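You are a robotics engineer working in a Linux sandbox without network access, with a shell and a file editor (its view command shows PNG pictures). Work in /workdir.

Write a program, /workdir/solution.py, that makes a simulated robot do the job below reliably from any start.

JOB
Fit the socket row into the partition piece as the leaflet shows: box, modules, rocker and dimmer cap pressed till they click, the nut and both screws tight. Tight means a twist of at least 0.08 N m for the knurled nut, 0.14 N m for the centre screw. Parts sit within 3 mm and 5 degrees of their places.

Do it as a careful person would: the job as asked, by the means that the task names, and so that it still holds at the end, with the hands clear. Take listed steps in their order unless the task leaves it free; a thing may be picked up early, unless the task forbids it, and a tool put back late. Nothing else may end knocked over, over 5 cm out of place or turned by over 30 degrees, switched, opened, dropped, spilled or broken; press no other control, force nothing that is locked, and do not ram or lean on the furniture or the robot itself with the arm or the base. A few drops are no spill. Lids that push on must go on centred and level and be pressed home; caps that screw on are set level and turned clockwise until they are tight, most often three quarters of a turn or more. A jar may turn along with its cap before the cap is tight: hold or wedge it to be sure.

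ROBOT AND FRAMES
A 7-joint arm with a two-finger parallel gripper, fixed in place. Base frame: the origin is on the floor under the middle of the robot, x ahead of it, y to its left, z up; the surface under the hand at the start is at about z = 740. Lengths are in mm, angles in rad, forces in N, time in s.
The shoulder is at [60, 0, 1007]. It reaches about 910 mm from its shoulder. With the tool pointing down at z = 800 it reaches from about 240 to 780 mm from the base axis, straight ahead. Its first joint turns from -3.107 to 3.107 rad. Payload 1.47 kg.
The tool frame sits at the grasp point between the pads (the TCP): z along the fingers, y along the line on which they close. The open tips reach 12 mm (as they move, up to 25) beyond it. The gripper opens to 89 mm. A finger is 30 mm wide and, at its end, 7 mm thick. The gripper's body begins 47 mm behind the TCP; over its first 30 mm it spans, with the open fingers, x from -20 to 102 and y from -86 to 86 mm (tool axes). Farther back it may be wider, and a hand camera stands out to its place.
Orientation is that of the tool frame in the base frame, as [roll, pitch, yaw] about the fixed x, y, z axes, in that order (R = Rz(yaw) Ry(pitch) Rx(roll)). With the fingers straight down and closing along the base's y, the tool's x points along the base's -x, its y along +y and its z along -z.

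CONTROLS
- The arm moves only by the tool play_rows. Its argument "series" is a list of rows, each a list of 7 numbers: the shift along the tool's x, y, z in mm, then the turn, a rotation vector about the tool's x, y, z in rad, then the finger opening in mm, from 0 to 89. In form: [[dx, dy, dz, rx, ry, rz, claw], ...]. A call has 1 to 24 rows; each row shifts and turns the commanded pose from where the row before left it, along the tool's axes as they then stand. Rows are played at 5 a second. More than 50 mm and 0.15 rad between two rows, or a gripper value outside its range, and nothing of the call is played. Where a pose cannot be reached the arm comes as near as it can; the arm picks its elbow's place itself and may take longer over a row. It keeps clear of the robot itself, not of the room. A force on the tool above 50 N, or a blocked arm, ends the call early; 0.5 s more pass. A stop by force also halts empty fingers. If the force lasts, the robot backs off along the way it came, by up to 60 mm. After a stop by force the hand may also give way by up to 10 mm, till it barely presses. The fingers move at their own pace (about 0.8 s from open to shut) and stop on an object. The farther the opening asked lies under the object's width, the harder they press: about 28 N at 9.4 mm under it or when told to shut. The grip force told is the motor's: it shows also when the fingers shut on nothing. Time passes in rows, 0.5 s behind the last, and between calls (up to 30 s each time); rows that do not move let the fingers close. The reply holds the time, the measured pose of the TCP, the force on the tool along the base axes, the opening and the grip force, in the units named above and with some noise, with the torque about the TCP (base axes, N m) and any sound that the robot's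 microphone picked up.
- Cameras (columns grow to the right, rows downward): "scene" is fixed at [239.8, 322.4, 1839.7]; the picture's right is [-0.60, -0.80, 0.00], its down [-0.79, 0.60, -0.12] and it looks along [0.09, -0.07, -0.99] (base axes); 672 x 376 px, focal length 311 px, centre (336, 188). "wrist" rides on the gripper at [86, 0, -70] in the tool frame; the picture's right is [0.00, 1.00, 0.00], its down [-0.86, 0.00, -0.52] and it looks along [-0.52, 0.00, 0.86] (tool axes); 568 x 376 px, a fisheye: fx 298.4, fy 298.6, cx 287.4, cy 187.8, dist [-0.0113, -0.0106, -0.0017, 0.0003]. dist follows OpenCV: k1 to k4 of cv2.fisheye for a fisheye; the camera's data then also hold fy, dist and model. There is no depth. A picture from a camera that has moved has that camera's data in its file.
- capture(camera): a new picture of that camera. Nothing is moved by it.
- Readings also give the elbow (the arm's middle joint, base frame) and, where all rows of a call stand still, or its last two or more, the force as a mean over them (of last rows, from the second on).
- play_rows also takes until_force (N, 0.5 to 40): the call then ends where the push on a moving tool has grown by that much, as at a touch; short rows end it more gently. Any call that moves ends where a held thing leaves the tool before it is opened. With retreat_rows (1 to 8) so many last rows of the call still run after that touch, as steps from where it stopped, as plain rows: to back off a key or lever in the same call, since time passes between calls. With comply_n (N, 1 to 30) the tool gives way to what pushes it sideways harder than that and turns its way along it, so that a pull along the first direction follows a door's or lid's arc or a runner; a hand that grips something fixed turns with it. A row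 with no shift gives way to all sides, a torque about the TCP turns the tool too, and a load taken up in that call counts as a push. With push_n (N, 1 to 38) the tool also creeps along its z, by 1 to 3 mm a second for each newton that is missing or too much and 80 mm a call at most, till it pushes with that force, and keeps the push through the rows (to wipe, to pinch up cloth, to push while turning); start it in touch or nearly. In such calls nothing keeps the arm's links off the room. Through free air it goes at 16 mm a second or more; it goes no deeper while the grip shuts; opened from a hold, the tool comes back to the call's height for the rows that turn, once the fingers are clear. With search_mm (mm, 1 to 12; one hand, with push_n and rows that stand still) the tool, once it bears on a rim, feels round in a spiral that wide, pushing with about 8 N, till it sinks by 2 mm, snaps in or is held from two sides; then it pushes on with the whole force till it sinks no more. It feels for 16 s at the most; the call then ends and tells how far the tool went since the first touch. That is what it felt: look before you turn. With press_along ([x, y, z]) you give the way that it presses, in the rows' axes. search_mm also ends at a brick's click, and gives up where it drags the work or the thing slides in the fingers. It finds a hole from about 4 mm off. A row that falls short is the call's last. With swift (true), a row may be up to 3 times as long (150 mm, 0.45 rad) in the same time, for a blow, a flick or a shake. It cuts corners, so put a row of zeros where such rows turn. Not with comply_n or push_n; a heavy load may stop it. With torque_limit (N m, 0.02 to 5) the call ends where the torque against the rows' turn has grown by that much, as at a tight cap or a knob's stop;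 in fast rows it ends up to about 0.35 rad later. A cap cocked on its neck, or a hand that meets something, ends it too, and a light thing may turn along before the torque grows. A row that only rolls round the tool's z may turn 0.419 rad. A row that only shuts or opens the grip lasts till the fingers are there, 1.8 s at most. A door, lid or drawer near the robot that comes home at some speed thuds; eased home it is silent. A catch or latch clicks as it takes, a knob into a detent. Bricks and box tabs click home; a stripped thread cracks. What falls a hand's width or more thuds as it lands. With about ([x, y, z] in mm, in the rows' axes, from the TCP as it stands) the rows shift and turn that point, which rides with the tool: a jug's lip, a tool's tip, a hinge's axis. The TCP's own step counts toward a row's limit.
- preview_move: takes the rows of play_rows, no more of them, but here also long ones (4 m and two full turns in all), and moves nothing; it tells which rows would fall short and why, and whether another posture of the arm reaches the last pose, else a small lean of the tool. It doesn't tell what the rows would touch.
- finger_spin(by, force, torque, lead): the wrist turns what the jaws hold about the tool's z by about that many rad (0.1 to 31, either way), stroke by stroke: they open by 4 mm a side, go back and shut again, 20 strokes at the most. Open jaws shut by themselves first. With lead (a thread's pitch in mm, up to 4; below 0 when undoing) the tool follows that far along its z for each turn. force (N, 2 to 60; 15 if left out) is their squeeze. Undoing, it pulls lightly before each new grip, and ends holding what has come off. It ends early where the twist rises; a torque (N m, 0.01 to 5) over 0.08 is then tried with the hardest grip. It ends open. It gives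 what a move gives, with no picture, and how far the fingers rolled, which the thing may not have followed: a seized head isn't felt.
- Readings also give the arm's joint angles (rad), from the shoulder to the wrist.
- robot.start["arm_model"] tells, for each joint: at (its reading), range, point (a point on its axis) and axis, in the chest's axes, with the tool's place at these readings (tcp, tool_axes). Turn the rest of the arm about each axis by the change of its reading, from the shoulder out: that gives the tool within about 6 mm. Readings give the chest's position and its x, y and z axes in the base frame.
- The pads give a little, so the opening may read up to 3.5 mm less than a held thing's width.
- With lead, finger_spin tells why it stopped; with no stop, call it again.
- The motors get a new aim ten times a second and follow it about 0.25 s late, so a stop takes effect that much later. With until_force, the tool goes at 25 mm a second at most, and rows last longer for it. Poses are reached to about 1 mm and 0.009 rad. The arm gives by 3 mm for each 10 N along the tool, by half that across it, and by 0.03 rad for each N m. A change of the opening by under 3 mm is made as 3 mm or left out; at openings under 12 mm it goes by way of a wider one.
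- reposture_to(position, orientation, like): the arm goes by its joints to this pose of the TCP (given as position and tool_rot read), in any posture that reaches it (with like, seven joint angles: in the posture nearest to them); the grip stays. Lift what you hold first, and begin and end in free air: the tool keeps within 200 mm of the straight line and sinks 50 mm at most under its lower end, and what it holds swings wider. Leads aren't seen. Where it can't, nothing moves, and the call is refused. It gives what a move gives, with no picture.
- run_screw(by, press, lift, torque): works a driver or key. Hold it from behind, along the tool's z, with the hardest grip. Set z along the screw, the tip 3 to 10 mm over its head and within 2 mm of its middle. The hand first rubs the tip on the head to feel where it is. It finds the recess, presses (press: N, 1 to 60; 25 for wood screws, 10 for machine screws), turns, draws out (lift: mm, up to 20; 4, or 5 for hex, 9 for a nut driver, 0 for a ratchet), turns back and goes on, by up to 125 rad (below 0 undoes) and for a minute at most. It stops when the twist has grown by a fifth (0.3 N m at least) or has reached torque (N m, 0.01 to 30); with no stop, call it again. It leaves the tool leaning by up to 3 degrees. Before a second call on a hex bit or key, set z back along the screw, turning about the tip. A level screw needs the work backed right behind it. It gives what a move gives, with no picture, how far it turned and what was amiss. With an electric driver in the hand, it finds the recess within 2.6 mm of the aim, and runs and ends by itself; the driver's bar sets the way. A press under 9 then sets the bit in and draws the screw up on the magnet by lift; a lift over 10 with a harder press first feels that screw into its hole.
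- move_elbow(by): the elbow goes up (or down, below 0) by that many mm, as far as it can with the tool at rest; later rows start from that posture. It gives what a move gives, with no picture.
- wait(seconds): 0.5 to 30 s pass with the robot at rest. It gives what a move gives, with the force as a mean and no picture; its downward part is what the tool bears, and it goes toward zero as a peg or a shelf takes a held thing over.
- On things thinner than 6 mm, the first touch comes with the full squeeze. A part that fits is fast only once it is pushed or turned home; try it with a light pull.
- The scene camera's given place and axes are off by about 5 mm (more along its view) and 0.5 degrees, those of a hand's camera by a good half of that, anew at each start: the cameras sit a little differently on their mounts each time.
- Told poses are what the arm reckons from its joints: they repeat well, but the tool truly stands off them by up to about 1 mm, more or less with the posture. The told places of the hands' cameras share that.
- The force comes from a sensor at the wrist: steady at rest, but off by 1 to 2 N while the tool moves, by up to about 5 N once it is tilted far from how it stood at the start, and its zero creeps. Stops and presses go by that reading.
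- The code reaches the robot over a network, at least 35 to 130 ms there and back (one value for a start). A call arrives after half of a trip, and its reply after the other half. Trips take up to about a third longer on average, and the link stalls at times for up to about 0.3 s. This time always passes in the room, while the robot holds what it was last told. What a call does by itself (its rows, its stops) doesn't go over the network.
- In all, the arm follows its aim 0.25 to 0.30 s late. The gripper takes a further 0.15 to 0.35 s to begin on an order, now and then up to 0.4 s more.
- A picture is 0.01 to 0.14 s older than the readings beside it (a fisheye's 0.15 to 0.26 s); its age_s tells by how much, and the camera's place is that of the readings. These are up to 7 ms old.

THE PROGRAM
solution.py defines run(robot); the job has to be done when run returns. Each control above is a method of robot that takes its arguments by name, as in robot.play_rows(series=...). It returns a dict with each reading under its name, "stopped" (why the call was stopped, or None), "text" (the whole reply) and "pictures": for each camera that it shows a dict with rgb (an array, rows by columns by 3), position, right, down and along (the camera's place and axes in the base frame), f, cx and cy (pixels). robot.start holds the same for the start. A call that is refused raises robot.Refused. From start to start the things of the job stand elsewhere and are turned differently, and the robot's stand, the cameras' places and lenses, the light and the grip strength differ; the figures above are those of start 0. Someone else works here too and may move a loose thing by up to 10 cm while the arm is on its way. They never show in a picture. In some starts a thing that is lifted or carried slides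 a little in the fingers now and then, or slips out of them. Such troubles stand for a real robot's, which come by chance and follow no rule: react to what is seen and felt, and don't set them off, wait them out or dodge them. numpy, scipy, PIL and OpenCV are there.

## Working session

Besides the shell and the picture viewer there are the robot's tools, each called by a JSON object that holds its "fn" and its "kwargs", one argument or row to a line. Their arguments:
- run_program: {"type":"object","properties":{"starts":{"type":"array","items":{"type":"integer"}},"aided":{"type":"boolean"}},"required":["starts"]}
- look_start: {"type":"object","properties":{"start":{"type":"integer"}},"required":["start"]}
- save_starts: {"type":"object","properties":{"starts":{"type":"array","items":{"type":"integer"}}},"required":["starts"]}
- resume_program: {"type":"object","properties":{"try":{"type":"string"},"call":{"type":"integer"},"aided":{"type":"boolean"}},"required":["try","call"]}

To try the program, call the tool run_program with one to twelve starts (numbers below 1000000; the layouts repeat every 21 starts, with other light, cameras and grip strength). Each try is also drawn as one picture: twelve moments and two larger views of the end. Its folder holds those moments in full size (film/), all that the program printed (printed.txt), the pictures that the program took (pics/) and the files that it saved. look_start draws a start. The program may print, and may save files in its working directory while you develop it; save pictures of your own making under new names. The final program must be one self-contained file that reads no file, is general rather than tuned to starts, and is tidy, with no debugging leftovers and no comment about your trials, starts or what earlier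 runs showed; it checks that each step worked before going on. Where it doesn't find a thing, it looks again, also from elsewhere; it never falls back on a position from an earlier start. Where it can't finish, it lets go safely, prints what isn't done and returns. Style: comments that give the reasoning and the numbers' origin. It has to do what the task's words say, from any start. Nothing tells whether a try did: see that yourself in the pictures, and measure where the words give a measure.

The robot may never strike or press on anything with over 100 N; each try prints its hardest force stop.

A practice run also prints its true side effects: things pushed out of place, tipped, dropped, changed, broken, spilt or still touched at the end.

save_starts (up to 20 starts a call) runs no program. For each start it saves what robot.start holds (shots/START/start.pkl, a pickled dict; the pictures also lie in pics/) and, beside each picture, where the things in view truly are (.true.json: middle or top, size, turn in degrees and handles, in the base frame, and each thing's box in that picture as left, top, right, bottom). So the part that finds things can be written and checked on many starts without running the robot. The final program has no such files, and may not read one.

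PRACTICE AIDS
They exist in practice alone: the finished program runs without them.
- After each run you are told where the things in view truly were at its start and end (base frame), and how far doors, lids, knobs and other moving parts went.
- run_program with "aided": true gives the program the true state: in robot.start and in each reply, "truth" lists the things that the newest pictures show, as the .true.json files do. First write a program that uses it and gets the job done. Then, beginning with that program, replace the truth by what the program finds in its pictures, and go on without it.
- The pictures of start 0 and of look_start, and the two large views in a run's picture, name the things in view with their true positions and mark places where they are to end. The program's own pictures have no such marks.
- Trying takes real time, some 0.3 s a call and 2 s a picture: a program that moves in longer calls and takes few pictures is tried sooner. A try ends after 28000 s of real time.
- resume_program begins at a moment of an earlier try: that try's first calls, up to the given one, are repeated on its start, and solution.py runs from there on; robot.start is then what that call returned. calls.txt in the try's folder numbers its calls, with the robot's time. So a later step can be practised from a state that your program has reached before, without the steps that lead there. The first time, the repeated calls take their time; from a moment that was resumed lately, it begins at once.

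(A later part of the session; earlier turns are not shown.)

View /workdir/runs/076_start164/film.png

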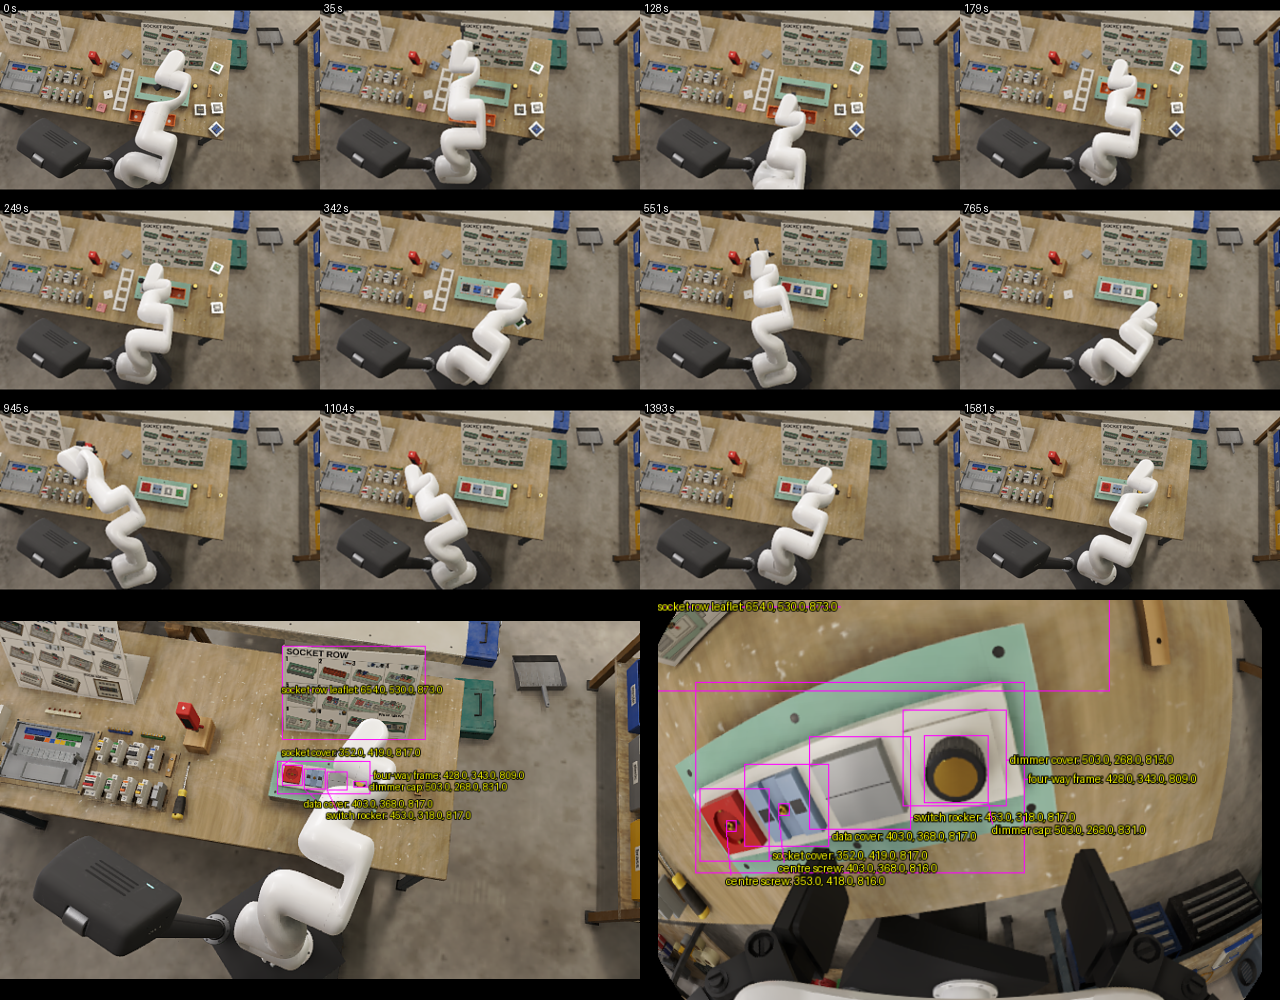

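```bash
cd /workdir && python3 - <<'EOF'
import glob,cv2,numpy as np,re
ims=[]
for r in sorted(glob.glob('runs/076_*')):
    f=sorted(glob.glob(r+'/pics/*wrist.png'),key=lambda p:int(re.findall(r'(\d+)_wrist',p)[0]))
    im=cv2.resize(cv2.imread(f[-1]),None,fx=.7,fy=.7); cv2.putText(im,r[-3:],(5,22),0,.8,(0,255,255),2); ims.append(im)
    L=[l.split() for l in open(r+'/calls.txt')]
    s=''.join({'capture':'c','reposture_to':'R','play_rows':'p'}.get(l[3],'x') for l in L)
    bursts=[(L[m.start()][1],m.group().count('c'),s[:m.start()].count('c')) for m in re.finditer(r'(?:R+p{1,2}c){3,}',s)]
    print(r[-3:],len(f),bursts)
cv2.imwrite('v/a.png',np.vstack([np.hstack(ims[i:i+4]) for i in (0,4,8)]))
EOF
```

```text
161 97 [('4.6', 17, 0)]
162 110 [('4.4', 17, 0)]
163 106 [('5.2', 17, 0)]
164 135 [('4.4', 17, 0), ('504.8', 8, 55), ('1131.5', 17, 102)]
165 107 [('4.9', 5, 0), ('34.5', 14, 5)]
166 106 [('4.7', 17, 0)]
167 109 [('5.1', 17, 0), ('148.8', 8, 19)]
168 115 [('3.9', 17, 0), ('962.8', 8, 82)]
169 97 [('4.7', 17, 0)]
170 114 [('4.3', 17, 0), ('141.0', 8, 19), ('872.2', 8, 83)]
171 106 [('4.3', 17, 0)]
175 114 [('4.4', 17, 0), ('679.6', 6, 70)]
```

View /workdir/v/a.png

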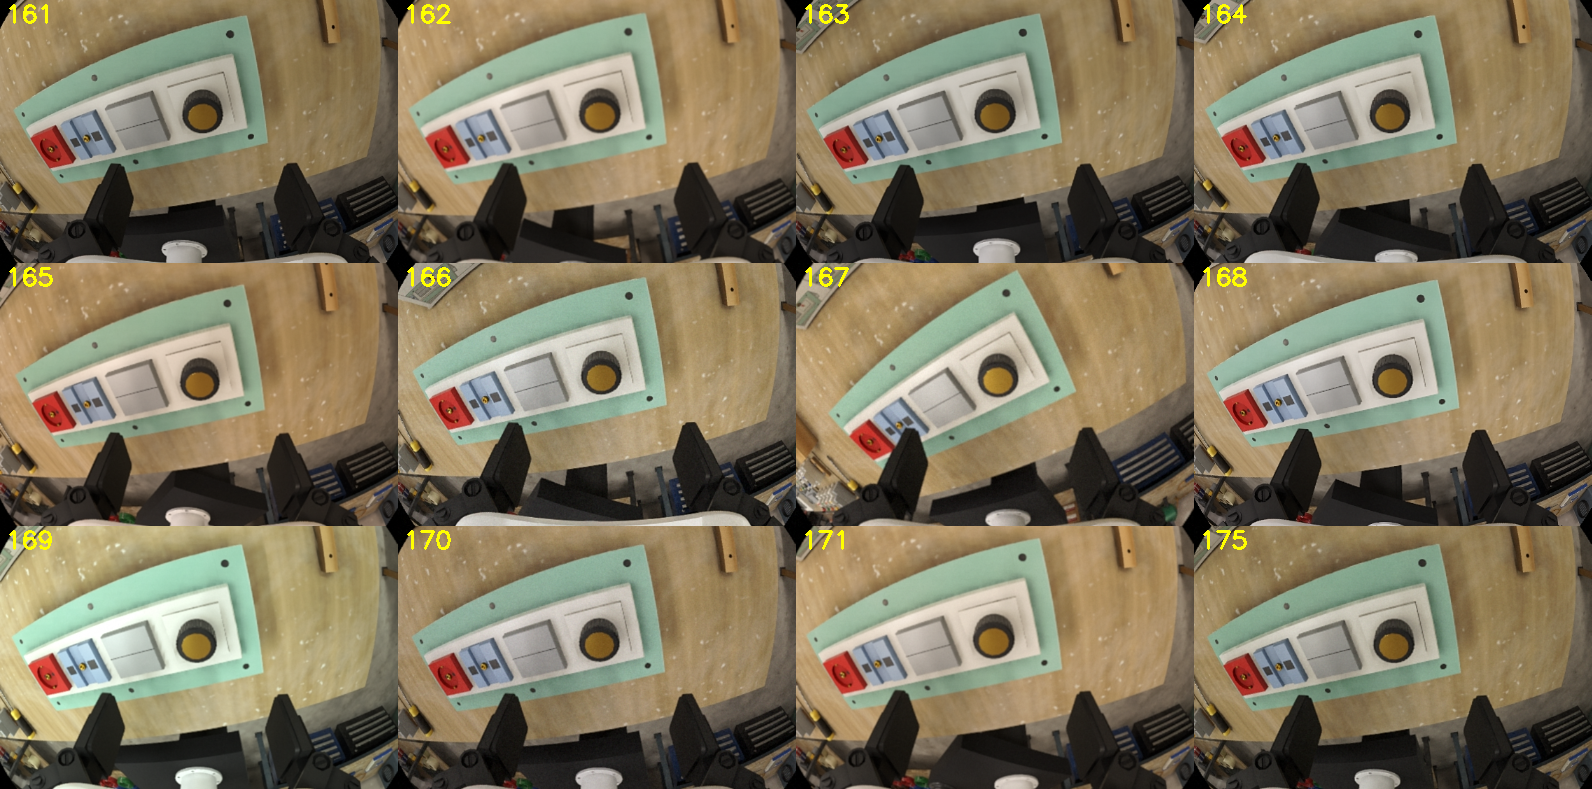

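```bash
cd /workdir && python3 - <<'EOF'
import glob,cv2,numpy as np,re
rows=[]
for r,i in ((164,55),(164,102),(167,19),(168,82),(170,19),(170,83),(175,70)):
    f=sorted(glob.glob('runs/076_start%d/pics/*wrist.png'%r),key=lambda p:int(re.findall(r'(\d+)_wrist',p)[0]))
    row=[]
    for k in (i-2,i-1,i,i+1,i+6):
        im=cv2.resize(cv2.imread(f[k]),None,fx=.6,fy=.6); cv2.putText(im,'%d/%d'%(r,k),(5,18),0,.6,(0,255,255),2); row.append(im)
    rows.append(np.hstack(row))
cv2.imwrite('v/a.png',np.vstack(rows[:4])); cv2.imwrite('v/b.png',np.vstack(rows[4:]))
EOF
```

```text
(no output)
```

View /workdir/v/a.png

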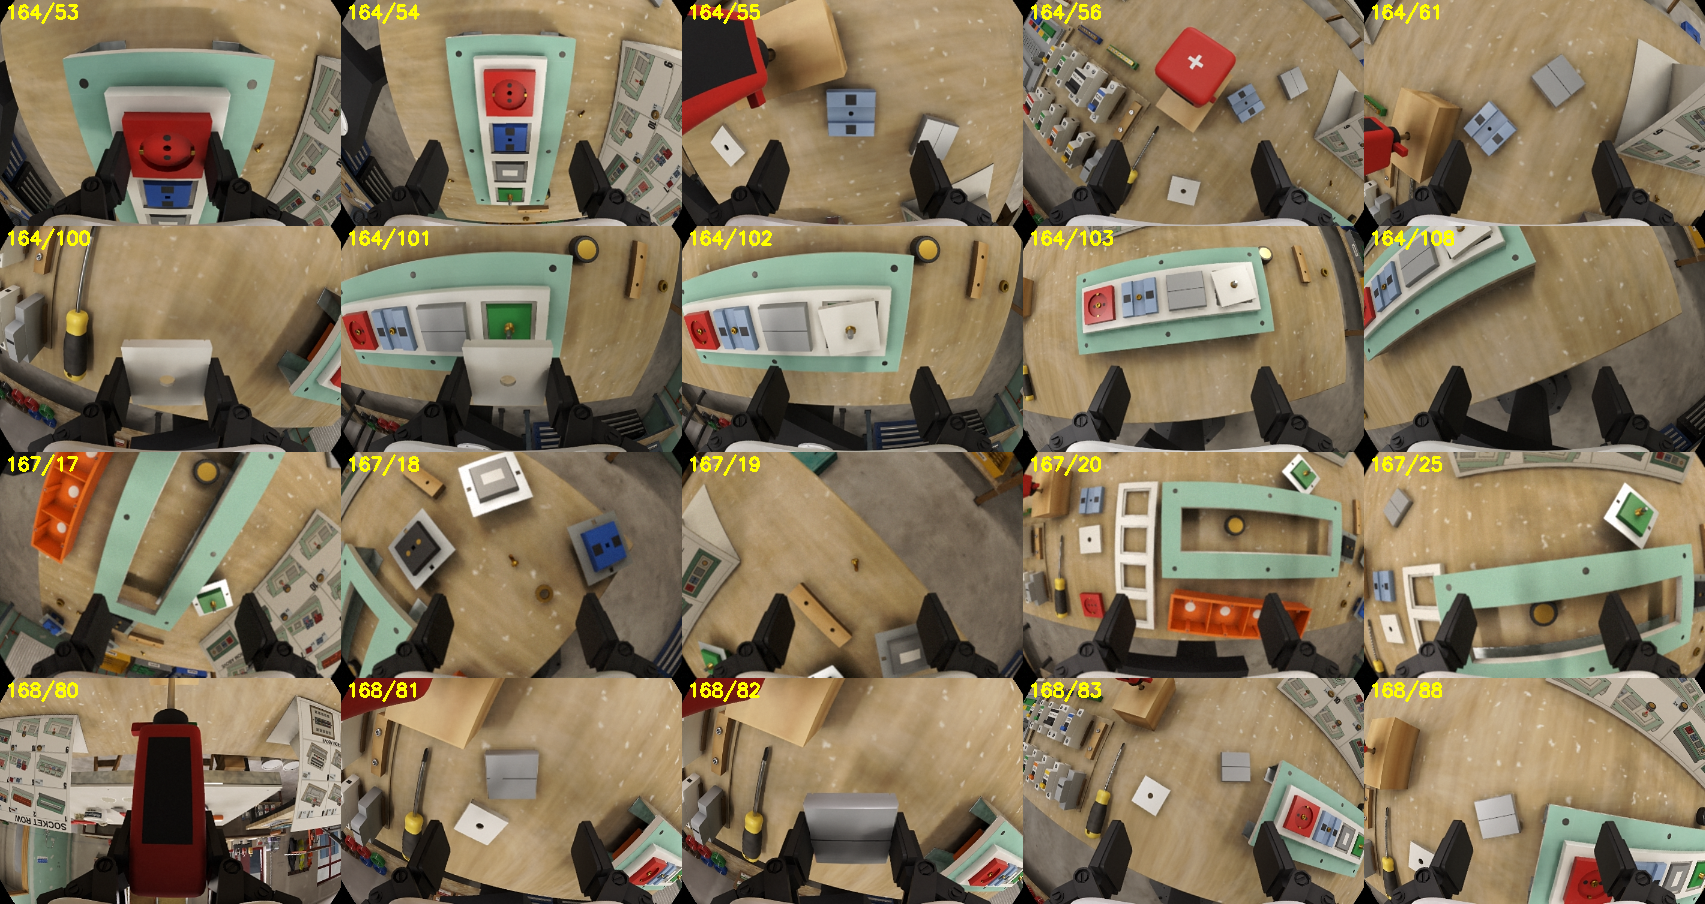

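View /workdir/v/b.png

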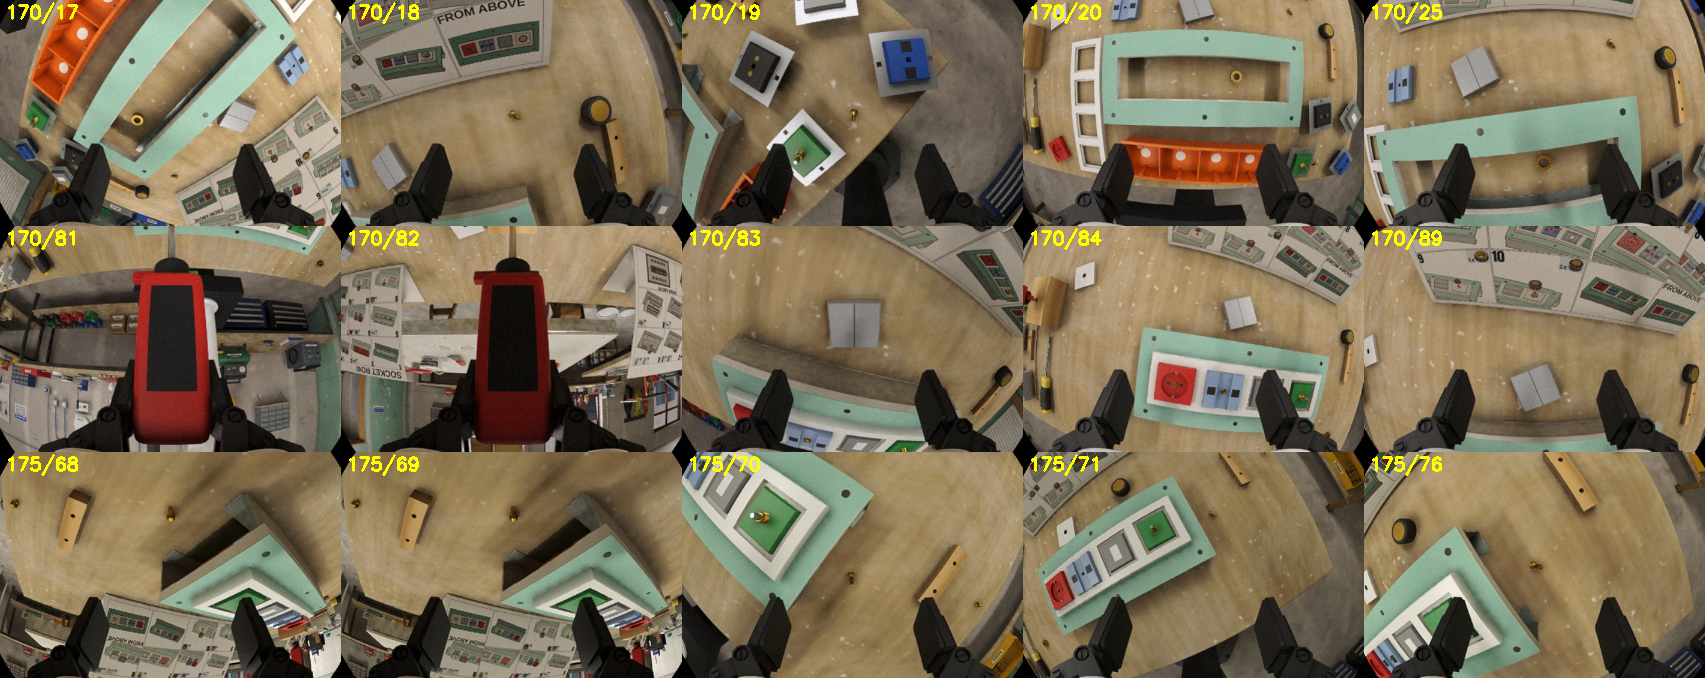

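```bash
cd /workdir && awk '$2>640 && $2<686' runs/076_start175/calls.txt | awk '{printf "%s:%s ",$2,$4}'; echo; cmp solution.py runs/076_start175/solution.py && python3 -c "
import ast; s=open('solution.py').read(); ast.parse(s); print('final file ok', s.count(chr(10)), 'lines')"; cat runs/076_*/printed.txt | sort | uniq -c
```

```text
640.3:play_rows 641.2:play_rows 644.7:play_rows 646.1:play_rows 648.2:play_rows 649.8:play_rows 651.1:play_rows 652.1:play_rows 654.8:play_rows 659.2:reposture_to 660.0:play_rows 660.1:capture 662.5:play_rows 663.3:play_rows 667.0:play_rows 668.4:play_rows 670.1:play_rows 672.3:play_rows 673.6:play_rows 674.6:play_rows 676.7:play_rows 679.6:reposture_to 680.4:play_rows 680.5:capture 682.0:reposture_to 682.8:play_rows 682.9:capture 684.3:reposture_to 685.2:play_rows 685.3:capture 
final file ok 2321 lines
     12 The socket row is fitted.
```

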